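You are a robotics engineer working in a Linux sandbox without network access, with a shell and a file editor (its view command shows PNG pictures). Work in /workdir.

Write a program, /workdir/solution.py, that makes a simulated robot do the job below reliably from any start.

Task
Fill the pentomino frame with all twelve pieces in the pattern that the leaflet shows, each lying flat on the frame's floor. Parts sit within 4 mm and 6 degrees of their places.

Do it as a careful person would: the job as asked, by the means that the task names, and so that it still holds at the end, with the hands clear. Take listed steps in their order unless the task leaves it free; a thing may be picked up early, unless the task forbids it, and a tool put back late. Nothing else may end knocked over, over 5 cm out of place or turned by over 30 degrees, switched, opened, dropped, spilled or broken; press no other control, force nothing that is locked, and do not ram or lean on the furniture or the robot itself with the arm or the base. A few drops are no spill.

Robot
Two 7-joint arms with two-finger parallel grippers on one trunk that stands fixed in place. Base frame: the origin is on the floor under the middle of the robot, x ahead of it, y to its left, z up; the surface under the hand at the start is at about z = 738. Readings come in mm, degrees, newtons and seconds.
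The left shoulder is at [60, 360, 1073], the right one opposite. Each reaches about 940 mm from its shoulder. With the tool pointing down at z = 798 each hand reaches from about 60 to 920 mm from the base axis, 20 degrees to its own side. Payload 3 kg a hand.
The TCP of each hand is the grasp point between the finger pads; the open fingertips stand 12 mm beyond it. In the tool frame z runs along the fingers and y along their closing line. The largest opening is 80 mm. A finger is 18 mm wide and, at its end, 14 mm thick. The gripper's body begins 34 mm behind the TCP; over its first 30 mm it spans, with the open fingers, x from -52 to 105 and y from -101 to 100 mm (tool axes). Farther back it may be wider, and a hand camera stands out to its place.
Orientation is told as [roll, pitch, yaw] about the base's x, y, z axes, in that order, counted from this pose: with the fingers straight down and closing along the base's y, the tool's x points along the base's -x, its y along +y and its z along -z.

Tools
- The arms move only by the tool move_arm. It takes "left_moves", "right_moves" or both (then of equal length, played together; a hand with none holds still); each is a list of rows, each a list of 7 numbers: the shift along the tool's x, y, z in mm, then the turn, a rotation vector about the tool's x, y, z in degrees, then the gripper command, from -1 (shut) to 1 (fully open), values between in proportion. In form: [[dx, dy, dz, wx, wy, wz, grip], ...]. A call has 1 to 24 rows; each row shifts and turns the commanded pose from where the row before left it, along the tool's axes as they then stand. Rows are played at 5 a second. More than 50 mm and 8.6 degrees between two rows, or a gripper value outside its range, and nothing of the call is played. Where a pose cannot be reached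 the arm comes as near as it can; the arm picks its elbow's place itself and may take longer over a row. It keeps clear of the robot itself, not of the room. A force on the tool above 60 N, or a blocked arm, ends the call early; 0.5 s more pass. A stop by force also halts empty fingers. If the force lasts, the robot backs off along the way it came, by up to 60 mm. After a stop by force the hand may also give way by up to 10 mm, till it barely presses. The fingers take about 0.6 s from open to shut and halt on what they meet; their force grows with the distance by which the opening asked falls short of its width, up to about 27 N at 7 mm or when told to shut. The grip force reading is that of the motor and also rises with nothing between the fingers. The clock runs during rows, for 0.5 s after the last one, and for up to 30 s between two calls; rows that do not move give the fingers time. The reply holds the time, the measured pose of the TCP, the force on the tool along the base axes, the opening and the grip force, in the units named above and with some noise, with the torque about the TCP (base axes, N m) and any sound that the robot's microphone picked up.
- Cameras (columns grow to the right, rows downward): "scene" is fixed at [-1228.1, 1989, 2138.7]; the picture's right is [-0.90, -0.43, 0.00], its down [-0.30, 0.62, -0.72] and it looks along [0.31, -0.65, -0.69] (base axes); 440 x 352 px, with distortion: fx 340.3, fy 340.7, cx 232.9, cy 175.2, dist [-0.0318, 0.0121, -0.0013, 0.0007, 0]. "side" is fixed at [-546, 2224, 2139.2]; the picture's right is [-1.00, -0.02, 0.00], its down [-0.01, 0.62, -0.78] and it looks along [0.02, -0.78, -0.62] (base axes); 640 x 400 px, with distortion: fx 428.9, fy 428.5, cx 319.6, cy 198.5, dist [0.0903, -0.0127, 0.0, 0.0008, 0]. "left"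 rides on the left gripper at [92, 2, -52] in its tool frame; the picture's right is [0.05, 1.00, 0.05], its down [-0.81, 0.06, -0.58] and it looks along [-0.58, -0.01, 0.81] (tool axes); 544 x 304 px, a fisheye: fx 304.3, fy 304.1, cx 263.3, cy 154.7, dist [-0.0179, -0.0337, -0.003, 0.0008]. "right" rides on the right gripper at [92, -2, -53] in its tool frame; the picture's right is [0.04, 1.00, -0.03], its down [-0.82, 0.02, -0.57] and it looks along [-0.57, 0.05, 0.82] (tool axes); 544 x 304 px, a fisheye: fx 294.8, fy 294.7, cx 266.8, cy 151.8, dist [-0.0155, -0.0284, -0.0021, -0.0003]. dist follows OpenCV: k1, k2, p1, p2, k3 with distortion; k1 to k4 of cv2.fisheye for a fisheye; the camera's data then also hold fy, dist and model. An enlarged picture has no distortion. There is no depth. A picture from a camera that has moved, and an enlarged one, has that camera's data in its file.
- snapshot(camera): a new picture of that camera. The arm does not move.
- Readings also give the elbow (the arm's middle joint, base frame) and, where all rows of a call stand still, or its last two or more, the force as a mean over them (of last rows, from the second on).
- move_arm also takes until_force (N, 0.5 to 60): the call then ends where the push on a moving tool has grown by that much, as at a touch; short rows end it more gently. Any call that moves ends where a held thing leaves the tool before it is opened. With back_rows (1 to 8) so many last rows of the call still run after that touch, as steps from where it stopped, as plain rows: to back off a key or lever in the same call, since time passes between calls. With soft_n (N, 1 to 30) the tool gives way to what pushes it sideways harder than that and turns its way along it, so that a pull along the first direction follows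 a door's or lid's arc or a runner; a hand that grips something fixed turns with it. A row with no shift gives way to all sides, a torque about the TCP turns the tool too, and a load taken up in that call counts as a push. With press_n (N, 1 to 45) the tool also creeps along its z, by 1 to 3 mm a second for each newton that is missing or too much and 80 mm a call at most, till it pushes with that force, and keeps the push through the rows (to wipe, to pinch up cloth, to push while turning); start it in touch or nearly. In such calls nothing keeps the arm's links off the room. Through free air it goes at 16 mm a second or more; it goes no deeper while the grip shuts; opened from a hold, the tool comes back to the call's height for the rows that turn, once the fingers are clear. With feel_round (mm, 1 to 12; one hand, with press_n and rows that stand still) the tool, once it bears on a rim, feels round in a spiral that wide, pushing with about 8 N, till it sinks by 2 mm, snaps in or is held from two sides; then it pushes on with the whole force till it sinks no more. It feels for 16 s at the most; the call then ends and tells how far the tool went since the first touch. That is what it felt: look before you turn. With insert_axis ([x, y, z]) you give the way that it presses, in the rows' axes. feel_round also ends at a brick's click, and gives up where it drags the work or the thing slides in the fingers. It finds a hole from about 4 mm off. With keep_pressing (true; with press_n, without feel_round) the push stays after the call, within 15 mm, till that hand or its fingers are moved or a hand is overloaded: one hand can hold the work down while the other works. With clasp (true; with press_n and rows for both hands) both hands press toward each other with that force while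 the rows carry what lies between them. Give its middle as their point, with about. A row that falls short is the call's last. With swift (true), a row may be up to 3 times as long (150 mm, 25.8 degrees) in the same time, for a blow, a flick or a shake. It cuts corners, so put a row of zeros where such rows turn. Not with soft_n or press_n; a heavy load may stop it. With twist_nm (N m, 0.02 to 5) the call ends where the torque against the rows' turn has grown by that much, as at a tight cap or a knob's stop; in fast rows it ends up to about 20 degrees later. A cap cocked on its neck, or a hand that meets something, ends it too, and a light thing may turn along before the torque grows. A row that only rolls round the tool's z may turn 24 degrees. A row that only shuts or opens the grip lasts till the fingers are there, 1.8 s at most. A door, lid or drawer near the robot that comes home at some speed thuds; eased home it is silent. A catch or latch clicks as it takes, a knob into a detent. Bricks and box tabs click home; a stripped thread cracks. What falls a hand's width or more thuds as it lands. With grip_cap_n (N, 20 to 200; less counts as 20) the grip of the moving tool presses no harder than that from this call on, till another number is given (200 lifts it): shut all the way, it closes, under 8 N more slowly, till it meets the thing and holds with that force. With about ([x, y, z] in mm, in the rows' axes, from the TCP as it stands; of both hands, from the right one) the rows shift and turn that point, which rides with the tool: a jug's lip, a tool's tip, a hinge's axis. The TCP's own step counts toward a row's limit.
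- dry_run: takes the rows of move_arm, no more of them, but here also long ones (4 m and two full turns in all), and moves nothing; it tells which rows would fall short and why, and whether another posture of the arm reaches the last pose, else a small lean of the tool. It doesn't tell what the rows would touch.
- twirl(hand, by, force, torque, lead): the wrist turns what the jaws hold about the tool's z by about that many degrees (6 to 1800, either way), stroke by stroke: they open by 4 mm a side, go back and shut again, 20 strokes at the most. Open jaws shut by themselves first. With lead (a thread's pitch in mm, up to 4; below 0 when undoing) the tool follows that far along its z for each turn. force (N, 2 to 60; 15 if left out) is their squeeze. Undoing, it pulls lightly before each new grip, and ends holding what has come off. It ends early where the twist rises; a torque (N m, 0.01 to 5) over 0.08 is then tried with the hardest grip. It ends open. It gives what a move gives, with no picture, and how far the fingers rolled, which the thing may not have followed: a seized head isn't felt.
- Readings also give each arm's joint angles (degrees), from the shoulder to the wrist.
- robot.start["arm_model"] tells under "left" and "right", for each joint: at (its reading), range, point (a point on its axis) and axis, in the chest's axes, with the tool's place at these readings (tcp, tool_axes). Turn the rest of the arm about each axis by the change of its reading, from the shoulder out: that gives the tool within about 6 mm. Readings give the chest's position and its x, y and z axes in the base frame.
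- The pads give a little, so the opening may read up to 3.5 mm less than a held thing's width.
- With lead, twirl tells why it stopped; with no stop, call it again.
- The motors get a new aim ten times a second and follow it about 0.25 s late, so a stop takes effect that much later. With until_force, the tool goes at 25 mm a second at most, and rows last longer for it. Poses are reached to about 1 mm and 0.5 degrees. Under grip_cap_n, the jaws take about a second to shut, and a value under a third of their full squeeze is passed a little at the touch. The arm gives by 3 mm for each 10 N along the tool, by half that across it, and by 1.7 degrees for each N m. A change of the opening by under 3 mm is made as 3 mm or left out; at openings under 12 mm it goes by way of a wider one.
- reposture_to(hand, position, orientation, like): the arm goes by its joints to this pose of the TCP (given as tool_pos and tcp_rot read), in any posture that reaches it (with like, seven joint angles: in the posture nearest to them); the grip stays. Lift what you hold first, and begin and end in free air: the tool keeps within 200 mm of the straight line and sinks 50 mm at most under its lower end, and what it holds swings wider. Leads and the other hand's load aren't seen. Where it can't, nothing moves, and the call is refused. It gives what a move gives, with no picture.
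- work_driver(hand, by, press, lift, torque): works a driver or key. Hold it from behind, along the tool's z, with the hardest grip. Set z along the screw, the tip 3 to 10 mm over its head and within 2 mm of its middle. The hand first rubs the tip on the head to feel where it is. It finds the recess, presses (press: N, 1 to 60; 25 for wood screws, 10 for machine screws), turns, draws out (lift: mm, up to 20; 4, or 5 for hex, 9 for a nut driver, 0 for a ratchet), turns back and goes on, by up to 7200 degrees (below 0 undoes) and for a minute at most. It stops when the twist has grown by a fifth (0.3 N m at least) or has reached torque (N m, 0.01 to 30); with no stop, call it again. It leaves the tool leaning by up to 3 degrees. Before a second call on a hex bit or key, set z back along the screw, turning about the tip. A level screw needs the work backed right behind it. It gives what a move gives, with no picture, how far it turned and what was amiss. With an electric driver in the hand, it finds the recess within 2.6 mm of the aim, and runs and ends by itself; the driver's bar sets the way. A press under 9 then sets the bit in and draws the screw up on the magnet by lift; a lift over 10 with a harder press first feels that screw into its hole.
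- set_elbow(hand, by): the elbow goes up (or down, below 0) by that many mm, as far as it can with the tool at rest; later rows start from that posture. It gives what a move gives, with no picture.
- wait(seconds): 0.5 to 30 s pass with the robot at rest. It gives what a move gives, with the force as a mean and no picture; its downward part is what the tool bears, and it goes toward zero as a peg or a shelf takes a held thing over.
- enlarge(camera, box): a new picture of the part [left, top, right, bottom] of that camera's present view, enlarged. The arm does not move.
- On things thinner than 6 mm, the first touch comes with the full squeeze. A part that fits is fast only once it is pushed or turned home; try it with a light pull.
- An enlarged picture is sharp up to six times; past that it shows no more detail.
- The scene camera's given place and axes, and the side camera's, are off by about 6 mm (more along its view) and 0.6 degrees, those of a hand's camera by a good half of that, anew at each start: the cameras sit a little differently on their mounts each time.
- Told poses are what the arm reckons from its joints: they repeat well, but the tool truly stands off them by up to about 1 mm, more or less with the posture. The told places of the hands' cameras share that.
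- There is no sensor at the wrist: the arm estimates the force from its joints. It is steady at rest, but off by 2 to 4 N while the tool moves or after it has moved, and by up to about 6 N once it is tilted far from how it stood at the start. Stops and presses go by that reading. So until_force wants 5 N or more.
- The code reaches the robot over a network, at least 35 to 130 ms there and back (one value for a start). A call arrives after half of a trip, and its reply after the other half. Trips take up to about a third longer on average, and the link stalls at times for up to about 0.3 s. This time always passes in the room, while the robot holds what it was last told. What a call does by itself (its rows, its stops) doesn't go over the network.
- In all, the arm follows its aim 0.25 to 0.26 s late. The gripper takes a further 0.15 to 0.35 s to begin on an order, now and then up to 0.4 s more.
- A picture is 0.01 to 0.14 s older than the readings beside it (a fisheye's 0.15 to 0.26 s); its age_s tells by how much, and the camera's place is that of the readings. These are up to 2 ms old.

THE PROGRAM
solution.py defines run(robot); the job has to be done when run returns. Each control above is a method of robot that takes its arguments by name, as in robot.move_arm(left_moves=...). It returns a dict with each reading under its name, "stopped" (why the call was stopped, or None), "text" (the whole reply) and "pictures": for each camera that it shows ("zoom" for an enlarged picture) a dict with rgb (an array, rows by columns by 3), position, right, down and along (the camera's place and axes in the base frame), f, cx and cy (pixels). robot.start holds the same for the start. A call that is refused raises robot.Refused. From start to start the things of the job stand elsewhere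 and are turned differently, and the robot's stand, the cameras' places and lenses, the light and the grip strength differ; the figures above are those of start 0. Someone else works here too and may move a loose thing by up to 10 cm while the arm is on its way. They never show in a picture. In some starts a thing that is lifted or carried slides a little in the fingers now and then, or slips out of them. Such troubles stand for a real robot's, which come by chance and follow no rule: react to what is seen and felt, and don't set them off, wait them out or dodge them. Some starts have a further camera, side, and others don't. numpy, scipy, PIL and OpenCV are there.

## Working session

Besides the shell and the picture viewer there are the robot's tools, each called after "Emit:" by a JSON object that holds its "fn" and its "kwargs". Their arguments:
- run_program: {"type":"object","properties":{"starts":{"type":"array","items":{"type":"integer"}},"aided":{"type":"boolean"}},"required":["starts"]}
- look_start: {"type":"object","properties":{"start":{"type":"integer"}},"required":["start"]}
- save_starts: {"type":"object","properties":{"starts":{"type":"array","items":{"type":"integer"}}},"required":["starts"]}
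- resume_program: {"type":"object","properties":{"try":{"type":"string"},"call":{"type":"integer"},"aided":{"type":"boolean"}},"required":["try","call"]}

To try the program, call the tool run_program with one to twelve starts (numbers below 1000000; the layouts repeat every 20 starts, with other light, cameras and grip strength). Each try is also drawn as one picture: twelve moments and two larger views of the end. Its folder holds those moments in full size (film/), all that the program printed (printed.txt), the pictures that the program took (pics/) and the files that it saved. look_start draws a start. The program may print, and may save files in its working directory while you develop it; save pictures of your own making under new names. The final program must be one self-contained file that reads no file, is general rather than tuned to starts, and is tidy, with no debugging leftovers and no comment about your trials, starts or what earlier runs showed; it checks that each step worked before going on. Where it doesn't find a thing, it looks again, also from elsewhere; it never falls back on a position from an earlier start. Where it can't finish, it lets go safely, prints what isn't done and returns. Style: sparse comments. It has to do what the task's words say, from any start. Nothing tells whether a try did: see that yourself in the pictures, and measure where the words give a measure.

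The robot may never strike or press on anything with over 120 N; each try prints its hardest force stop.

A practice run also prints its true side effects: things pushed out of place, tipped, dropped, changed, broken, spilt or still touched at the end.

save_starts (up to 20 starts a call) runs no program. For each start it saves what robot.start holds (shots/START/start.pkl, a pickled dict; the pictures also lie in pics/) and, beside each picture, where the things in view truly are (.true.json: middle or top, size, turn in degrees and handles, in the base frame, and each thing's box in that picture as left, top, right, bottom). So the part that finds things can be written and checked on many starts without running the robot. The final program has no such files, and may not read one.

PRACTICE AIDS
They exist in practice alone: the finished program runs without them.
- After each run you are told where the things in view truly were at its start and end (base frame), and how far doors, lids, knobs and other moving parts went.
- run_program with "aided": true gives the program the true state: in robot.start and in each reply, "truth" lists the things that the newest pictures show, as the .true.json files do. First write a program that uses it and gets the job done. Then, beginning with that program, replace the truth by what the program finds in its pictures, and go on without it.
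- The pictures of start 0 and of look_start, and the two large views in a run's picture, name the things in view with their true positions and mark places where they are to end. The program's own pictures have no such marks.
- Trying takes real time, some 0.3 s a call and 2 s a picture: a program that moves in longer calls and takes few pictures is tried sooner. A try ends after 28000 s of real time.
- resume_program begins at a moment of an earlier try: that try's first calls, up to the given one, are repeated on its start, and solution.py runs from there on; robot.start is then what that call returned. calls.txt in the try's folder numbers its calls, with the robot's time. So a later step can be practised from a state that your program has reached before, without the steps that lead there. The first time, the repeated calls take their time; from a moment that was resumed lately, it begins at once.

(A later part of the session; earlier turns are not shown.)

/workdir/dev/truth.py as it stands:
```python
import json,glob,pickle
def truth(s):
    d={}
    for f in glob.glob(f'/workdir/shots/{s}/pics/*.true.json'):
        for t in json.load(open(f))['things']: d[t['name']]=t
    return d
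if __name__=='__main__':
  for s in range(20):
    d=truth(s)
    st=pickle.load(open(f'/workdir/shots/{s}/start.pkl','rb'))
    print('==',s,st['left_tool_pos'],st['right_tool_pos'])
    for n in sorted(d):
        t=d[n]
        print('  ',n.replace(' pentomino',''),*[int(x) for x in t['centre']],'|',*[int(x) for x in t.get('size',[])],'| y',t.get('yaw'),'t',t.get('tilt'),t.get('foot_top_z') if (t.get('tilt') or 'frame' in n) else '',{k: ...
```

View /workdir/dev/o.png

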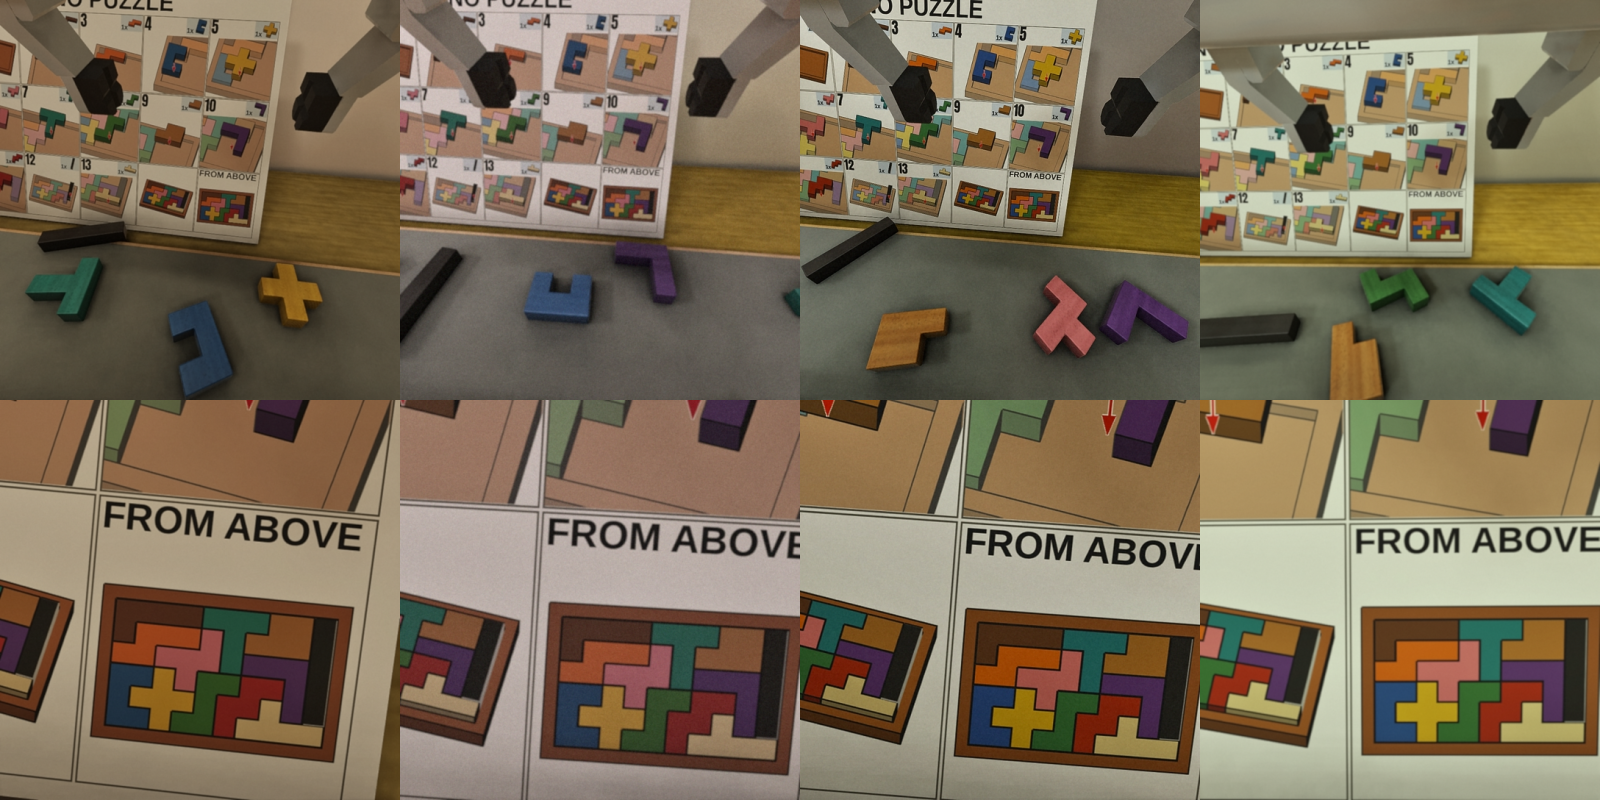

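```bash
cd /workdir; cat > dev/t3.py <<'E'
import sys; sys.path.insert(0,'dev')
from truth import *
import numpy as np
R=[]
for s in range(20):
    d=truth(s); d.update(truth(s+20))
    f=d['pentomino frame'];b=d.get('pentomino board',{'size':[0,0,0],'centre':f['centre']})
    P=[t for n,t in d.items() if n.endswith(' pentomino')]
    c=np.array([t['centre'] for t in P])
    reach=np.minimum(np.hypot(c[:,0]-60,c[:,1]-360),np.hypot(c[:,0]-60,c[:,1]+360))
    a=np.radians(f['yaw']); M=np.array([[np.cos(a),np.sin(a)],[-np.sin(a),np.cos(a)]])
    l=(c[:,:2]-f['centre'][:2])@M.T
    dd=np.linalg.norm(c[:,None,:2]-c[None,:,:2],axis=2)+np.eye(12)*999
    R.append((b['size'][:2],f['size'],d['black pentomino']['size'],d['brown pentomino']['size'][:2],d['red pentomino']['size'][0],np.sort(reach)[-2:].round(),l.min(0).round(),l.max(0).round(),dd.min().round()))
for r in sorted(R,key=lambda r:(r[1],r[0])): print(*r)
E
python3 dev/t3.py
cat > solution.py <<'E'
import numpy as np, pickle, time, cv2
from scipy.spatial.transform import Rotation as Rot
D=np.diag([-1.,1,-1])
def rot(r): return Rot.from_euler('xyz',r,degrees=True).as_matrix()@D
def proj(p,X):
    A=np.array([p['right'],p['down'],p['along']]); c=(np.atleast_2d(X)-p['position'])@A.T
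    r=np.hypot(c[:,0],c[:,1]); th=np.arctan2(r,c[:,2]); k=p['dist']
    d=th*(1+k[0]*th**2+k[1]*th**4+k[2]*th**6+k[3]*th**8)
    return np.c_[p['f']*d*c[:,0]/r+p['cx'],p['fy']*d*c[:,1]/r+p['cy']]
def run(robot):
    st={'r':robot.start}
    def show(tag):
        r=st['r']; print(tag,r['t'],r['left_tool_pos'],r['left_tcp_rot'],r['left_force'],r['left_width'],r['left_grasp_force'],r['stopped'])
    def mv(rows,**k):
        st['r']=robot.move_arm(left_moves=[[float(x) for x in r] for r in rows],**k); show(str(rows[0])+str(len(rows)))
    def go(h,p,rpy,g=1,**k):
        r=st['r']; p0=np.array(r[h+'_tool_pos']); R0=rot(r[h+'_tcp_rot']); R1=rot(rpy)
        w=Rot.from_matrix(R0.T@R1).as_rotvec(degrees=True); d=np.array(p)-p0
        n=int(max(1,np.ceil(np.linalg.norm(d)/45),np.ceil(np.linalg.norm(w)/8)))
        rows=[];R=R0
        for i in range(n):
            rows.append([*(R.T@d/n),*(w/n),g]); R=R@Rot.from_rotvec(w/n,degrees=True).as_matrix()
        st['r']=robot.move_arm(**{h+'_moves':[[float(x) for x in r] for r in rows]},**k)
        show('go %s %s'%(np.round(p,1),rpy))
        return st['r']
    out=[]
    def zoom(box,cam='left'):
        r=robot.enlarge(camera=cam,box=box); out.append(r)
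    go('right',[450,-450,1050],[0,0,0])
    go('left',[640,54,880],[0,20,6])
    for i in range(3): mv([[0,0,0,0,0,0,1]])
    zoom([70,0,474,304])
    for i in range(3): go('left',[640,54,880],[0,20,6])
    zoom([70,0,474,304])
    for i in range(3): go('left',[600,54,800],[0,0,6])
    for i in range(5): mv([[0.3,0,0,0,0,0,1]])
    for i in range(5): mv([[0,0.3,0,0,0,0,1]])
    for i in range(4): mv([[-0.3,-0.3,0,0,0,0.2,1]])
    for i in range(3): mv([[0,0,3,0,0,0,1]])
    go('left',[670,221,840],[0,0,-3])
    mv([[0,0,0,0,0,0,1]])
    zoom([120,0,424,304])
    for g in (0.5,0,-0.25,-0.5,-1):
        mv([[0,0,0,0,0,0,g]]); zoom([120,0,424,304])
    go('left',[670,221,800],[0,0,-3],-1)
    go('left',[670,221,770],[0,0,-3],-1,until_force=6)
    print(st['r']['text'])
    mv([[0,0,0,0,0,0,-1]]*3)
    go('left',[670,221,800],[0,0,-3],-1)
    mv([[0,0,0,0,0,0,-.5]])
    go('left',[651,222,800],[0,0,-3],-.5)
    go('left',[651,222,770],[0,0,-3],-.5,until_force=6)
    mv([[0,0,0,0,0,0,-.5]]*3)
    go('left',[651,222,800],[0,0,-3],-.5)
    go('left',[675,221,800],[0,0,-3],0)
    go('left',[675,221,778],[0,0,-3],0)
    zoom([120,0,424,304])
    mv([[0,0,0,0,0,0,-1]])
    zoom([120,0,424,304])
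    go('left',[675,221,810],[0,0,-3],-1)
    zoom([120,0,424,304]); zoom([90,140,130,180],'side')
    print([t for t in out[-2]['truth'] if 'teal' in t['name']])
    pickle.dump(out,open('out.pkl','wb'))
E
```

```text
[787.0, 319.0] [211.0, 136.0, 21.0] [18.0, 93.0, 19.0] [74.0, 37.0] 56.0 [747. 756.] [-390. -129.] [404. 197.] 86.0
[788.0, 319.0] [211.0, 136.0, 21.0] [18.0, 93.0, 19.0] [74.0, 37.0] 56.0 [795. 809.] [-326. -117.] [388. 186.] 96.0
[792.0, 321.0] [212.0, 137.0, 21.0] [18.0, 94.0, 19.0] [75.0, 37.0] 56.0 [828. 845.] [-344. -117.] [409. 181.] 93.0
[793.0, 321.0] [213.0, 137.0, 21.0] [18.0, 94.0, 19.0] [75.0, 37.0] 56.0 [788. 793.] [-385. -120.] [373. 176.] 92.0
[794.0, 321.0] [213.0, 137.0, 21.0] [18.0, 94.0, 19.0] [75.0, 37.0] 56.0 [796. 861.] [-356. -125.] [323. 197.] 83.0
[795.0, 322.0] [213.0, 137.0, 21.0] [18.0, 94.0, 19.0] [75.0, 37.0] 56.0 [795. 815.] [-373. -112.] [409. 204.] 70.0
[798.0, 323.0] [214.0, 138.0, 21.0] [18.0, 94.0, 19.0] [75.0, 37.0] 56.0 [790. 808.] [-397. -117.] [329. 212.] 83.0
[802.0, 324.0] [215.0, 138.0, 21.0] [19.0, 95.0, 19.0] [76.0, 38.0] 57.0 [808. 862.] [-328. -142.] [414. 227.] 65.0
[804.0, 325.0] [215.0, 139.0, 21.0] [19.0, 95.0, 19.0] [76.0, 38.0] 57.0 [735. 775.] [-398.  -92.] [414. 214.] 73.0
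[805.0, 326.0] [216.0, 139.0, 21.0] [19.0, 95.0, 19.0] [76.0, 38.0] 57.0 [801. 803.] [-349. -113.] [322. 202.] 87.0
[812.0, 329.0] [218.0, 140.0, 21.0] [19.0, 96.0, 19.0] [77.0, 38.0] 57.0 [762. 797.] [-380.  -98.] [383. 188.] 92.0
[815.0, 330.0] [218.0, 141.0, 21.0] [19.0, 96.0, 19.0] [77.0, 38.0] 58.0 [830. 844.] [-373. -122.] [372. 194.] 83.0
[818.0, 331.0] [219.0, 141.0, 21.0] [19.0, 97.0, 19.0] [77.0, 38.0] 58.0 [780. 807.] [-386. -119.] [357. 197.] 92.0
[823.0, 333.0] [220.0, 142.0, 22.0] [19.0, 97.0, 20.0] [78.0, 39.0] 58.0 [788. 837.] [-400. -114.] [396. 196.] 78.0
[823.0, 333.0] [221.0, 142.0, 22.0] [19.0, 97.0, 20.0] [78.0, 39.0] 58.0 [736. 775.] [-371. -128.] [302. 203.] 80.0
[826.0, 334.0] [221.0, 143.0, 22.0] [19.0, 98.0, 20.0] [78.0, 39.0] 58.0 [778. 811.] [-352. -120.] [374. 207.] 101.0
[829.0, 335.0] [222.0, 143.0, 22.0] [19.0, 98.0, 20.0] [78.0, 39.0] 59.0 [808. 856.] [-308. -134.] [329. 204.] 73.0
[829.0, 336.0] [222.0, 143.0, 22.0] [19.0, 98.0, 20.0] [78.0, 39.0] 59.0 [793. 813.] [-367. -137.] [375. 199.] 74.0
[833.0, 337.0] [223.0, 144.0, 22.0] [19.0, 99.0, 20.0] [79.0, 39.0] 59.0 [783. 837.] [-372. -127.] [348. 179.] 70.0
[835.0, 338.0] [224.0, 144.0, 22.0] [19.0, 99.0, 20.0] [79.0, 39.0] 59.0 [796. 844.] [-386. -130.] [365. 205.] 100.0
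```

Emit:
{"fn": "run_program", "kwargs": {"starts": [0], "aided": true}}

```text
start 0: the program ran to its end; ended at 48 s after 60 calls; force stops 0; side effects: pento teal is still touched; picture: runs/005_start0/film.png
truly, at the start (base frame, mm): blue pentomino middle [711.0, 38.0, 761.0], turned -130.0 degrees; yellow pentomino middle [754.0, -307.0, 761.0], turned 47.0 degrees; green pentomino middle [570.0, -213.0, 761.0], turned -164.0 degrees; red pentomino middle [580.0, -363.0, 758.0], turned 27.0 degrees; cream pentomino middle [556.0, 451.0, 761.0], turned -30.0 degrees; purple pentomino middle [688.0, -126.0, 761.0], turned 52.0 degrees; black pentomino middle [752.0, 171.0, 761.0], turned -128.0 degrees; pink pentomino middle [793.0, -107.0, 761.0], turned 95.0 degrees; orange pentomino middle [472.0, 310.0, 761.0], turned -104.0 degrees; teal pentomino middle [670.0, 221.0, 761.0], turned 87.0 degrees; brown pentomino middle [786.0, 247.0, 761.0], turned 121.0 degrees; beige pentomino middle [542.0, 332.0, 761.0], turned -33.0 degrees; pentomino frame middle [591.0, 54.0, 762.0], turned -84.0 degrees; orange t-shirt middle [579.0, 594.0, 786.0], its own corners (two of the hem, then the upper outer ends) [[522.0, 565.0, 744.0], [572.0, 607.0, 743.0], [680.0, 596.0, 743.0], [611.0, 542.0, 743.0]], the middle of its top edge [617.0, 586.0, 798.0], 15% lying open; pentomino board middle [662.0, 62.0, 749.0], turned -84.0 degrees; t-shirt box middle [586.0, 602.0, 767.0], turned -174.0 degrees
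truly, at the end (base frame, mm): blue pentomino middle [711.0, 38.0, 761.0], turned -130.0 degrees; yellow pentomino middle [754.0, -307.0, 761.0], turned 47.0 degrees; green pentomino middle [570.0, -213.0, 761.0], turned -164.0 degrees; red pentomino middle [580.0, -363.0, 758.0], turned 27.0 degrees; cream pentomino middle [556.0, 451.0, 761.0], turned -30.0 degrees; purple pentomino middle [688.0, -126.0, 761.0], turned 52.0 degrees; black pentomino middle [752.0, 171.0, 761.0], turned -128.0 degrees; pink pentomino middle [793.0, -107.0, 761.0], turned 95.0 degrees; orange pentomino middle [472.0, 310.0, 761.0], turned -104.0 degrees; teal pentomino middle [670.0, 221.0, 793.0], turned 87.0 degrees; brown pentomino middle [786.0, 247.0, 761.0], turned 121.0 degrees; beige pentomino middle [542.0, 332.0, 761.0], turned -33.0 degrees; pentomino board middle [662.0, 62.0, 749.0], turned -84.0 degrees; pentomino frame middle [591.0, 54.0, 762.0], turned -84.0 degrees; pentomino leaflet middle [943.0, 90.0, 871.0], turned -84.0 degrees; orange t-shirt middle [579.0, 594.0, 786.0], its own corners (two of the hem, then the upper outer ends) [[522.0, 565.0, 744.0], [572.0, 607.0, 743.0], [680.0, 596.0, 743.0], [611.0, 542.0, 743.0]], the middle of its top edge [617.0, 586.0, 798.0], 15% lying open
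-0.2, 0.2, -3.2] [1.2, 0.9, 2.2] 0.0 21.5 stopped in row 1 (left hand): the force on the tool changed by as much as was asked; the commanded pose now lies on the row's line, as far along as the tool got
t: 36.2
left_tool_pos: [669.7, 220.9, 782.9]
left_tcp_rot: [-0.2, 0.2, -3.2]
left_force: [1.2, 0.9, 2.2]
left_torque: [-0.08, 0.18, 0.0]
left_width: 0.0
left_grasp_force: 21.5
left_joint angles: [9.4, 38.6, 3.4, 108.8, -3.6, 32.9, 11.9]
left_elbow: [317.1, 312.1, 1268.9]
right_tool_pos: [449.1, -450.3, 1049.5]
right_tcp_rot: [0.0, 0.0, 0.0]
right_force: [1.2, 0.0, -0.9]
right_torque: [0.04, -0.03, 0.21]
right_width: 79.9
right_grasp_force: 0.0
right_joint angles: [-1.0, -25.0, -11.6, 147.2, -5.8, 57.6, -8.4]
right_elbow: [-1.0, -376.1, 1393.9]
left joints allow a turn about the tool's z of: [250.0, -140.0]
chest position: [0.2, 0.1, 1073.1]
chest axes: [[1.0, 0.0, 0.0], [0.0, 1.0, 0.0], [0.0, 0.0, 1.0]]
stopped in row 1 (left hand): the force on the tool changed by as much as was asked; the commanded pose now lies on the row's line, as far along as the tool got
[0, 0, 0, 0, 0, 0, -1]3 37.4 [669.7, 220.9, 782.9] [-0.2, 0.2, -3.2] [1.7, 0.8, 1.8] 0.0 21.2 None
go [670 221 800] [0, 0, -3] 38.1 [669.3, 221.5, 800.2] [0.1, -0.3, -2.7] [3.1, 0.3, 0.4] 0.0 20.9 None
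[0, 0, 0, 0, 0, 0, -0.5]1 39.3 [669.5, 221.3, 800.4] [0.1, -0.3, -2.7] [3.2, 0.6, 0.3] 20.0 0.1 None
go [651 222 800] [0, 0, -3] 40.0 [651.2, 221.9, 799.8] [0.2, 0.1, -3.1] [1.7, 0.4, 0.9] 20.0 0.1 None
go [651 222 770] [0, 0, -3] 41.6 [651.0, 221.8, 783.0] [0.1, 0.1, -3.0] [1.3, -0.1, 2.1] 20.0 0.0 stopped in row 1 (left hand): the force on the tool changed by as much as was asked; the commanded pose now lies on the row's line, as far along as the tool got
[0, 0, 0, 0, 0, 0, -0.5]3 42.7 [651.0, 221.8, 783.0] [0.2, 0.1, -3.0] [1.1, 0.0, 2.2] 20.0 0.1 None
go [651 222 800] [0, 0, -3] 43.5 [651.3, 222.3, 799.5] [-0.3, -0.1, -3.1] [1.8, -1.1, 1.2] 20.0 0.0 None
go [675 221 800] [0, 0, -3] 44.7 [674.6, 221.3, 800.2] [0.2, 0.1, -3.1] [0.5, 1.2, 1.1] 40.0 0.1 None
go [675 221 778] [0, 0, -3] 45.4 [675.3, 220.0, 778.9] [0.2, 0.1, -3.1] [1.0, 0.3, 2.5] 40.0 0.1 None
[0, 0, 0, 0, 0, 0, -1]1 46.6 [675.3, 220.4, 778.5] [-0.1, 0.0, -2.8] [0.3, 0.3, 1.9] 17.5 26.8 None
go [675 221 810] [0, 0, -3] 47.4 [675.4, 220.8, 809.8] [-0.1, 0.0, -2.8] [0.4, -2.6, -0.6] 17.5 26.9 None
[{'name': 'teal pentomino', 'centre': [670.0, 221.0, 793.0], 'size': [57.0, 57.0, 19.0], 'yaw': 87.0, 'tilt': 0, 'foot_top_z': [783.0, 802.0]}]
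```

```bash
cd /workdir; head -37 runs/005_start0/printed.txt | sed 's/None//; s/, /,/g'; python3 -c "
import pickle,cv2,numpy as np
o=pickle.load(open('runs/005_start0/out.pkl','rb'))
im=[cv2.resize(r['pictures']['zoom']['rgb'][::-1,::-1],(500,500),interpolation=cv2.INTER_AREA) for r in o]
cv2.imwrite('dev/o.png',np.vstack([np.hstack([im[2],im[5],im[7]]),np.hstack([im[8],im[10],im[11][::-1,::-1]])])[:,:,::-1])
"
```

```text
go [ 450 -450 1050] [0,0,0] 1.9 [616.7,317.7,1099.6] [0.0,0.0,0.0] [1.9,-0.5,0.5] 79.9 0.0 
go [640  54 880] [0,20,6] 4.0 [640.2,54.4,880.5] [0.3,20.2,6.2] [2.0,0.1,0.8] 79.9 0.0 
[0,0,0,0,0,0,1]1 4.8 [640.0,54.4,880.0] [0.1,20.1,6.1] [1.5,-0.1,0.5] 79.9 0.1 
[0,0,0,0,0,0,1]1 5.5 [640.0,54.5,880.1] [0.1,20.1,6.1] [1.4,-0.1,0.7] 79.9 0.1 
[0,0,0,0,0,0,1]1 6.3 [640.0,54.5,880.1] [0.1,20.1,6.1] [1.5,-0.4,0.6] 79.9 0.2 
go [640  54 880] [0,20,6] 7.0 [640.2,54.4,880.2] [0.1,20.1,6.1] [1.2,0.3,0.7] 79.9 0.1 
go [640  54 880] [0,20,6] 7.8 [640.2,53.9,879.3] [-0.3,20.0,5.9] [2.0,-0.7,2.0] 79.9 0.1 
go [640  54 880] [0,20,6] 8.5 [639.8,54.1,880.9] [0.3,19.6,6.2] [2.3,1.0,1.6] 79.9 0.1 
go [600  54 800] [0,0,6] 9.9 [599.9,53.7,800.1] [-0.5,0.3,5.7] [1.4,-2.6,0.9] 79.9 0.0 
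go [600  54 800] [0,0,6] 10.8 [599.9,53.7,800.0] [0.2,0.0,6.2] [2.4,-2.0,1.8] 79.9 0.1 
go [600  54 800] [0,0,6] 11.6 [599.9,53.5,800.0] [0.2,0.0,5.7] [2.0,-1.9,2.5] 79.9 0.0 
[0.3,0,0,0,0,0,1]1 12.3 [599.9,53.5,800.0] [0.2,0.0,5.8] [2.0,-2.0,2.6] 79.9 0.0 
[0.3,0,0,0,0,0,1]1 13.0 [599.9,53.5,800.0] [0.2,0.0,5.8] [2.1,-2.0,2.8] 79.9 0.2 
[0.3,0,0,0,0,0,1]1 13.8 [599.9,53.5,800.0] [0.2,0.0,5.7] [2.0,-2.0,2.5] 79.9 0.1 
[0.3,0,0,0,0,0,1]1 14.5 [598.8,54.2,799.7] [0.2,0.0,5.7] [3.9,-1.1,2.1] 79.9 0.1 
[0.3,0,0,0,0,0,1]1 15.4 [598.8,54.2,799.6] [0.2,0.0,5.7] [3.6,-1.1,2.3] 79.9 0.1 
[0,0.3,0,0,0,0,1]1 16.2 [598.8,54.2,799.6] [0.2,0.0,5.7] [3.9,-1.2,2.1] 79.9 0.0 
[0,0.3,0,0,0,0,1]1 16.9 [598.8,54.2,799.6] [0.2,0.0,5.8] [3.9,-1.2,2.1] 79.9 0.0 
[0,0.3,0,0,0,0,1]1 17.6 [598.3,55.1,799.9] [0.2,0.0,5.8] [2.9,-2.1,1.6] 79.9 0.0 
[0,0.3,0,0,0,0,1]1 18.4 [598.4,55.0,799.8] [0.2,0.0,5.8] [3.0,-2.3,1.4] 79.9 0.1 
[0,0.3,0,0,0,0,1]1 19.1 [598.4,55.0,799.8] [0.2,0.0,5.7] [2.8,-1.9,1.6] 79.9 0.1 
[-0.3,-0.3,0,0,0,0.2,1]1 19.9 [598.4,55.0,799.8] [0.2,0.0,5.8] [2.7,-2.1,1.4] 79.9 0.0 
[-0.3,-0.3,0,0,0,0.2,1]1 20.6 [598.4,55.0,799.8] [0.2,0.0,5.8] [2.9,-2.2,1.5] 79.9 0.1 
[-0.3,-0.3,0,0,0,0.2,1]1 21.4 [599.9,54.5,799.7] [0.1,0.0,5.2] [1.8,-1.3,1.0] 79.9 0.2 
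[-0.3,-0.3,0,0,0,0.2,1]1 22.1 [599.7,54.5,799.6] [0.2,0.0,5.2] [1.4,-1.1,1.0] 79.9 0.0 
[0,0,3,0,0,0,1]1 22.8 [599.5,54.2,796.2] [0.2,0.0,5.3] [1.6,-1.1,2.4] 79.9 0.0 
[0,0,3,0,0,0,1]1 23.6 [599.7,54.1,793.9] [0.2,0.0,5.3] [1.8,0.3,2.2] 79.9 0.1 
[0,0,3,0,0,0,1]1 24.3 [599.7,54.0,790.7] [0.1,0.0,5.3] [2.4,0.3,3.3] 79.9 0.1 
go [670 221 840] [0,0,-3] 26.6 [670.6,220.6,839.8] [0.1,-0.2,-3.2] [0.1,-0.6,2.4] 79.9 0.1 
[0,0,0,0,0,0,1]1 28.1 [670.6,220.7,839.8] [0.1,-0.2,-3.2] [0.2,-0.7,2.4] 79.9 0.1 
[0,0,0,0,0,0,0.5]1 29.3 [670.6,220.6,839.9] [0.1,-0.2,-3.2] [0.1,-0.4,2.6] 60.1 0.0 
[0,0,0,0,0,0,0]1 30.5 [670.6,220.6,839.9] [0.1,-0.2,-3.2] [0.0,-0.5,2.7] 40.0 0.1 
[0,0,0,0,0,0,-0.25]1 31.5 [670.7,220.6,839.9] [0.1,-0.2,-3.2] [0.2,-0.5,2.5] 30.0 0.0 
[0,0,0,0,0,0,-0.5]1 32.6 [670.7,220.6,839.9] [0.1,-0.2,-3.2] [0.1,-0.3,2.5] 20.0 0.1 
[0,0,0,0,0,0,-1]1 33.8 [670.7,220.5,839.9] [0.1,-0.2,-3.2] [0.1,-0.4,2.4] 0.0 20.8 
go [670 221 800] [0,0,-3] 34.6 [670.1,221.8,800.6] [-0.2,0.1,-3.2] [1.0,-0.8,0.0] 0.0 21.5 
go [670 221 770] [0,0,-3] 36.2 [669.7,220.9,782.9] [-0.2,0.2,-3.2] [1.2,0.9,2.2] 0.0 21.5 stopped in row 1 (left hand): the force on the tool changed by as much as was asked; the commanded pose now lies on the row's line,as far along as the tool got
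```

View /workdir/dev/o.png

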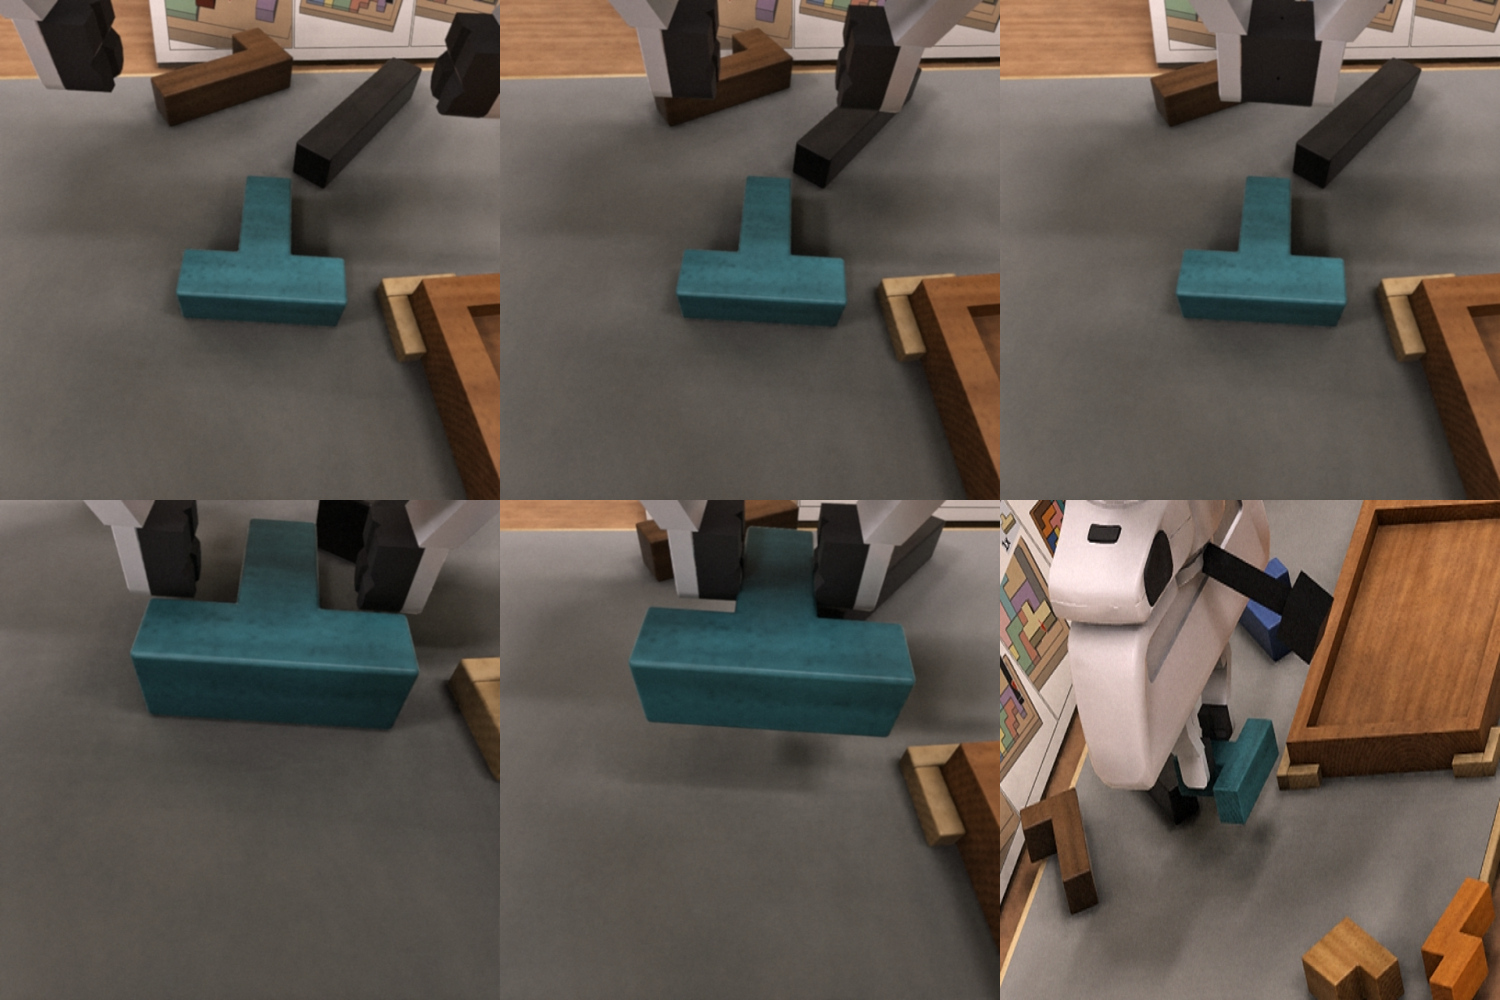

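```bash
cd /workdir; cat > solution.py <<'E'
import numpy as np, pickle, time, cv2
from scipy.spatial.transform import Rotation as Rot
D=np.diag([-1.,1,-1])
def rot(r): return Rot.from_euler('xyz',r,degrees=True).as_matrix()@D
def run(robot):
    h='left'
    st={'r':robot.start,'p':np.array(robot.start[h+'_tool_pos']),'R':rot(robot.start[h+'_tcp_rot'])}
    log=open('log.txt','w')
    def path(ws,tag='',still=1,**k):
        rows=[]
        for p,rpy,step in ws:
            R1=rot(rpy);R=st['R'];d=np.array(p)-st['p']
            w=Rot.from_matrix(R.T@R1).as_rotvec(degrees=True)
            n=int(max(1,np.ceil(np.linalg.norm(d)/step-1e-6),np.ceil(np.linalg.norm(w)/8)))
            for i in range(n):
                rows.append([*(R.T@d/n),*(w/n),1]); R=R@Rot.from_rotvec(w/n,degrees=True).as_matrix()
            st['p']=np.array(p,float);st['R']=R1
        rows+=[[0,0,0,0,0,0,1]]*still
        r=robot.move_arm(**{h+'_moves':[[float(x) for x in r] for r in rows]},**k)
        e=np.array(r[h+'_tool_pos'])-st['p']; w=Rot.from_matrix(rot(r[h+'_tcp_rot'])@st['R'].T).as_rotvec(degrees=True)
        print(tag,*['%5.2f'%x for x in e],'|',*['%5.2f'%x for x in w],r[h+'_force'],r['stopped'] or '',file=log,flush=True)
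    robot.move_arm(right_moves=[[5,-45,0,0,0,0,1]]*6)
    rng=np.random.default_rng(0)
    Z=np.array([0,0,1.])
    for P,yaw in (([600,54,850],6),([620,-150,850],-84)):
        P=np.array(P,float)
        path([(P+10*Z,[0,0,yaw],45)],'arr')
        for i in range(5):
            d=np.r_[rng.uniform(-.6,.6,2),0];a=[0,0,yaw+rng.uniform(-.5,.5)]
            path([(P+d+12*Z,a,12),(P+d,a,4)],'cyc')
        for i in range(1,4): path([(P+d-3*i*Z,a,3)],'dn ')
        for i in range(3):
            d=np.r_[rng.uniform(-.6,.6,2),0];a=[0,0,yaw+rng.uniform(-.5,.5)]
            path([(P+d+12*Z,a,12),(P+d,a,4)],'cyU',until_force=8)
        for i in range(5):
            d=np.r_[rng.uniform(-.6,.6,2),0];a=np.array([0,0,yaw+rng.uniform(-.5,.5)])
            path([(P+d+12*Z+[2,2,0],a+[0,0,2],15),(P+d+9*Z,a,12),(P+d,a,3)],'cyB')
        for i in range(1,4): path([(P+d-3*i*Z,a,3)],'dnU',until_force=8)
E
```

```text
(no output)
```

Emit:
{"fn": "run_program", "kwargs": {"starts": [0], "aided": true}}

```text
start 0: the program ran to its end; ended at 65 s after 41 calls; force stops 0; side effects: none; picture: runs/006_start0/film.png
truly, at the start (base frame, mm): blue pentomino middle [711.0, 38.0, 761.0], turned -130.0 degrees; yellow pentomino middle [754.0, -307.0, 761.0], turned 47.0 degrees; green pentomino middle [570.0, -213.0, 761.0], turned -164.0 degrees; red pentomino middle [580.0, -363.0, 758.0], turned 27.0 degrees; cream pentomino middle [556.0, 451.0, 761.0], turned -30.0 degrees; purple pentomino middle [688.0, -126.0, 761.0], turned 52.0 degrees; black pentomino middle [752.0, 171.0, 761.0], turned -128.0 degrees; pink pentomino middle [793.0, -107.0, 761.0], turned 95.0 degrees; orange pentomino middle [472.0, 310.0, 761.0], turned -104.0 degrees; teal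 pentomino middle [670.0, 221.0, 761.0], turned 87.0 degrees; brown pentomino middle [786.0, 247.0, 761.0], turned 121.0 degrees; beige pentomino middle [542.0, 332.0, 761.0], turned -33.0 degrees; pentomino frame middle [591.0, 54.0, 762.0], turned -84.0 degrees; orange t-shirt middle [579.0, 594.0, 786.0], its own corners (two of the hem, then the upper outer ends) [[522.0, 565.0, 744.0], [572.0, 607.0, 743.0], [680.0, 596.0, 743.0], [611.0, 542.0, 743.0]], the middle of its top edge [617.0, 586.0, 798.0], 15% lying open; pentomino board middle [662.0, 62.0, 749.0], turned -84.0 degrees; t-shirt box middle [586.0, 602.0, 767.0], turned -174.0 degrees
truly, at the end (base frame, mm): blue pentomino middle [711.0, 38.0, 761.0], turned -130.0 degrees; yellow pentomino middle [754.0, -307.0, 761.0], turned 47.0 degrees; green pentomino middle [570.0, -213.0, 761.0], turned -164.0 degrees; red pentomino middle [580.0, -363.0, 758.0], turned 27.0 degrees; cream pentomino middle [556.0, 451.0, 761.0], turned -30.0 degrees; purple pentomino middle [688.0, -126.0, 761.0], turned 52.0 degrees; black pentomino middle [752.0, 171.0, 761.0], turned -128.0 degrees; pink pentomino middle [793.0, -107.0, 761.0], turned 95.0 degrees; orange pentomino middle [472.0, 310.0, 761.0], turned -104.0 degrees; teal pentomino middle [670.0, 221.0, 761.0], turned 87.0 degrees; brown pentomino middle [786.0, 247.0, 761.0], turned 121.0 degrees; beige pentomino middle [542.0, 332.0, 761.0], turned -33.0 degrees; pentomino frame middle [591.0, 54.0, 762.0], turned -84.0 degrees; pentomino board middle [662.0, 62.0, 749.0], turned -84.0 degrees; pentomino leaflet middle [943.0, 90.0, 871.0], turned -84.0 degrees
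```

```bash
cd /workdir; cat $(ls -d runs/* | tail -1)/log.txt
```

```text
arr  0.10 -0.30 -0.80 |  0.10  0.01 -0.10 [0.9, -1.3, 0.8] 
cyc -0.16 -0.62 -0.20 |  0.10  0.01 -0.14 [1.5, -0.9, 0.7] 
cyc  0.48 -0.48 -0.70 |  0.01 -0.10 -0.11 [1.1, 0.2, 3.5] 
cyc -0.23 -0.38 -0.60 |  0.00  0.00  0.26 [-0.5, 1.0, 3.4] 
cyc -0.02 -0.38 -0.40 |  0.10  0.01  0.30 [1.5, -1.5, 2.6] 
cyc  0.07 -0.64 -0.30 |  0.01 -0.10  0.07 [2.1, 0.9, 1.3] 
dn   0.17 -0.54 -0.60 |  0.01 -0.10  0.07 [1.4, 1.3, 1.2] 
dn   0.07 -0.84 -0.70 |  0.01 -0.10  0.07 [3.2, 0.1, 1.7] 
dn   0.17 -0.64 -0.80 |  0.01 -0.10  0.07 [1.9, -0.8, 1.4] 
cyU -0.11 -0.34 -0.10 |  0.01 -0.10  0.26 [0.6, -2.0, 1.6] 
cyU  0.34 -0.71 -0.30 |  0.01 -0.10  0.27 [3.4, -0.6, 3.2] 
cyU  0.25 -0.50  0.00 |  0.01 -0.10  0.15 [1.9, -0.4, 2.0] 
cyB -0.04 -0.76 -0.10 | -0.07 -0.31 -0.20 [1.2, -1.8, 3.0] 
cyB -0.18 -0.62 -0.40 | -0.31  0.07 -0.05 [1.7, -1.9, 1.5] 
cyB -0.13 -0.47 -0.80 |  0.08  0.21  0.26 [1.3, -0.2, 3.0] 
cyB -0.17 -0.93 -0.50 |  0.09  0.11  0.09 [2.2, 1.7, 2.3] 
cyB  0.02 -0.47 -0.20 |  0.00  0.00  0.17 [0.5, -0.2, 3.3] 
dnU -0.08 -0.57 -0.30 |  0.00  0.00  0.17 [1.8, -0.3, 2.7] 
dnU -0.18 -0.67 -0.80 |  0.00  0.00  0.17 [1.6, -0.2, 2.5] 
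dnU  0.12 -0.67 -0.30 |  0.01 -0.10  0.17 [0.8, -0.5, 3.1] 
arr -0.10 -0.20 -0.70 |  0.08  0.21 -0.30 [0.6, 0.8, 1.0] 
cyc -0.33 -0.29 -0.60 | -0.01  0.10 -0.02 [1.1, -0.1, 1.3] 
cyc -0.41 -0.31 -0.20 | -0.01  0.10 -0.09 [0.6, -0.3, 1.0] 
cyc -0.37 -0.67 -0.30 | -0.01  0.10 -0.32 [1.1, 0.1, 2.2] 
cyc -0.50 -0.90 -0.10 | -0.01  0.10  0.01 [1.1, -0.2, 1.3] 
cyc -0.19 -0.65 -0.10 | -0.01  0.10  0.24 [1.2, 1.3, 2.9] 
dn   0.01 -1.05 -0.50 | -0.01  0.10  0.24 [1.5, 0.3, 3.6] 
dn  -0.19 -0.85 -0.30 | -0.01  0.10  0.24 [1.1, 0.9, 2.8] 
dn   0.01 -0.95  0.10 | -0.01  0.10  0.24 [0.6, 0.4, 3.3] 
cyU  0.20 -0.68  0.20 | -0.01  0.10 -0.15 [2.0, 0.0, 2.2] 
cyU -0.16 -0.88 -0.10 | -0.01  0.10  0.25 [1.8, 1.8, 2.3] 
cyU  0.21 -0.64  0.00 | -0.01  0.10  0.21 [2.2, 0.0, 2.5] 
cyB  0.20 -0.86 -0.30 | -0.01  0.10  0.13 [1.1, -0.2, 2.3] 
cyB -0.34 -0.83 -0.10 | -0.20 -0.02 -0.07 [-0.2, -1.3, 3.8] 
cyB -0.03 -1.15 -0.30 |  0.08  0.21  0.07 [1.5, -0.2, 2.6] 
cyB  0.07 -0.15  0.10 |  0.09  0.11  0.00 [2.2, -2.0, 2.9] 
cyB -0.01 -0.94 -0.40 | -0.01  0.10 -0.10 [0.8, -0.2, 1.6] 
dnU  0.09 -0.84 -0.30 | -0.01  0.10 -0.10 [2.0, -0.4, 1.2] 
dnU  0.09 -0.94 -0.60 | -0.01  0.10 -0.10 [0.9, 0.1, 1.5] 
dnU -0.01 -0.84 -0.20 | -0.01  0.10 -0.10 [0.3, 0.9, 1.5] 
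```

```bash
cd /workdir; mkdir -p src; cat > src/a_geom.py <<'E'
"""Fills the pentomino frame in the pattern and order that the leaflet shows."""
import itertools

import cv2
import numpy as np
from scipy.ndimage import gaussian_filter1d
from scipy.optimize import least_squares, linear_sum_assignment, linprog
from scipy.spatial.transform import Rotation

UP = np.array([0.0, 0.0, 1.0])
FINGERS_DOWN = np.diag([-1.0, 1.0, -1.0])


# Poses are 4 x 4 matrices in mm; angles are in degrees.

def pose(rotation=None, position=(0, 0, 0)):
    result = np.eye(4)
    if rotation is not None:
        result[:3, :3] = rotation
    result[:3, 3] = position
    return result


def inverse(t):
    return pose(t[:3, :3].T, -t[:3, :3].T @ t[:3, 3])


def apply(t, points):
    return np.asarray(points, float) @ t[:3, :3].T + t[:3, 3]


def turn(vector):
    return Rotation.from_rotvec(vector, degrees=True).as_matrix()


def turn_of(rotation):
    return Rotation.from_matrix(rotation[:3, :3]).as_rotvec(degrees=True)


def yawed(angle):
    return turn([0, 0, angle])


def yaw_of(t):
    return np.degrees(np.arctan2(t[1, 0], t[0, 0]))


def angle_between(a, b):
    return np.degrees(np.arccos(np.clip(unit(a) @ unit(b), -1, 1)))


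def wrapped(angle):
    return (angle + 180) % 360 - 180


def unit(v):
    return v / (np.linalg.norm(v, axis=-1, keepdims=True) + 1e-12)


def shifted(t, by):
    return pose(t[:3, :3], t[:3, 3] + by)


def tool_rotation(yaw, pitch=0.0):
    return yawed(yaw) @ turn([0, pitch, 0]) @ FINGERS_DOWN

E
cat src/a_geom.py > solution.py; cat >> solution.py <<'E'
import pickle
class Arm:
    def __init__(s,robot,h):
        s.robot,s.h=robot,h; s.read(robot.start); s.cmd=s.T.copy()
        p=robot.start['pictures'][h]; s.lens=p
        s.mount=inverse(s.T)@pose(np.array([p['right'],p['down'],p['along']]).T,p['position'])
    def read(s,r):
        s.T=pose(Rotation.from_euler('xyz',r[s.h+'_tcp_rot'],degrees=True).as_matrix()@FINGERS_DOWN,r[s.h+'_tool_pos']); s.r=r
    def go(s,T):
        w=turn_of(inverse(s.cmd)@T); d=T[:3,3]-s.cmd[:3,3]; R=s.cmd[:3,:3]
        n=int(max(1,np.ceil(np.linalg.norm(d)/48),np.ceil(np.linalg.norm(w)/8.4))); rows=[]
        for i in range(n):
            rows.append([*(R.T@d/n),*(w/n),1]); R=R@turn(w/n)
        rows+=[[0,0,0,0,0,0,1]]*3
        for i in range(0,len(rows),24):
            s.read(s.robot.move_arm(**{s.h+'_moves':np.array(rows[i:i+24],float).tolist()}))
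        s.cmd=T
        if np.linalg.norm(T[:3,3]-s.T[:3,3])>3: s.cmd=s.T; print('short',file=LOG,flush=True)
    def aim(s,X,dist,yaw,pitch,up=10):
        R=tool_rotation(yaw,pitch)
        ray=apply(s.mount,dist*np.array([0,-np.sin(np.radians(up)),np.cos(np.radians(up))]))
        s.go(pose(R,X-R@ray))
    def pic(s,tag,box=(72,0,472,304)):
        r=s.robot.enlarge(camera=s.h,box=list(box))
        OUT.append(dict(tag=tag,hand=s.h,T=s.T,width=s.r[s.h+'_width'],joints=s.r[s.h+'_joint angles'],pic=r['pictures']['zoom'],truth=r['truth'],keys=list(r)))
def run(robot):
    global OUT,LOG
    OUT=[];LOG=open('log.txt','w')
    L,R=Arm(robot,'left'),Arm(robot,'right')
    park=lambda a:a.go(pose(tool_rotation(0),[450,480*(1 if a is L else -1),1060]))
    R.go(pose(tool_rotation(0,20),[640,-370,1070])); R.pic('survey')
    L.go(pose(tool_rotation(0,20),[640,110,1070])); L.pic('survey')
    L.go(pose(tool_rotation(0,20),[640,340,1070])); L.pic('survey')
    R.go(pose(tool_rotation(0,20),[640,-130,1070])); R.pic('survey')
    T={t['name']:t for o in OUT for t in o['truth']}
    f=np.array(T['pentomino frame']['centre']); a=T['pentomino frame']['yaw']+90; F=pose(yawed(a),f)
    park(L)
    for arm in (R,L):
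        sg=1 if arm is L else -1
        for y,p in ((0,25),(-80,0),(0,0),(80,0)):
            arm.aim(f,200,a+y,p); arm.pic('calib')
        if sg*f[1]>=0:
            arm.aim(apply(F,[325,0,108]),340,a-sg*10,-35,10); arm.pic('leaflet',(40,0,504,304))
        for n,t in T.items():
            c=np.array(t['centre'])
            if n.endswith(' pentomino') and sg*c[1]>0 and (t['tilt'] or c[2]<f[2]-5 or n[:5] in('black','beige')):
                az=np.degrees(np.arctan2(c[1]-sg*360,c[0]-60))
                arm.aim(c,170,az,-15 if np.hypot(c[1]-sg*360,c[0]-60)>740 else 0,5); arm.pic('close '+n,(130,10,410,290))
        park(arm)
    pickle.dump(OUT,open('out.pkl','wb'))
E
```

```text
(no output)
```

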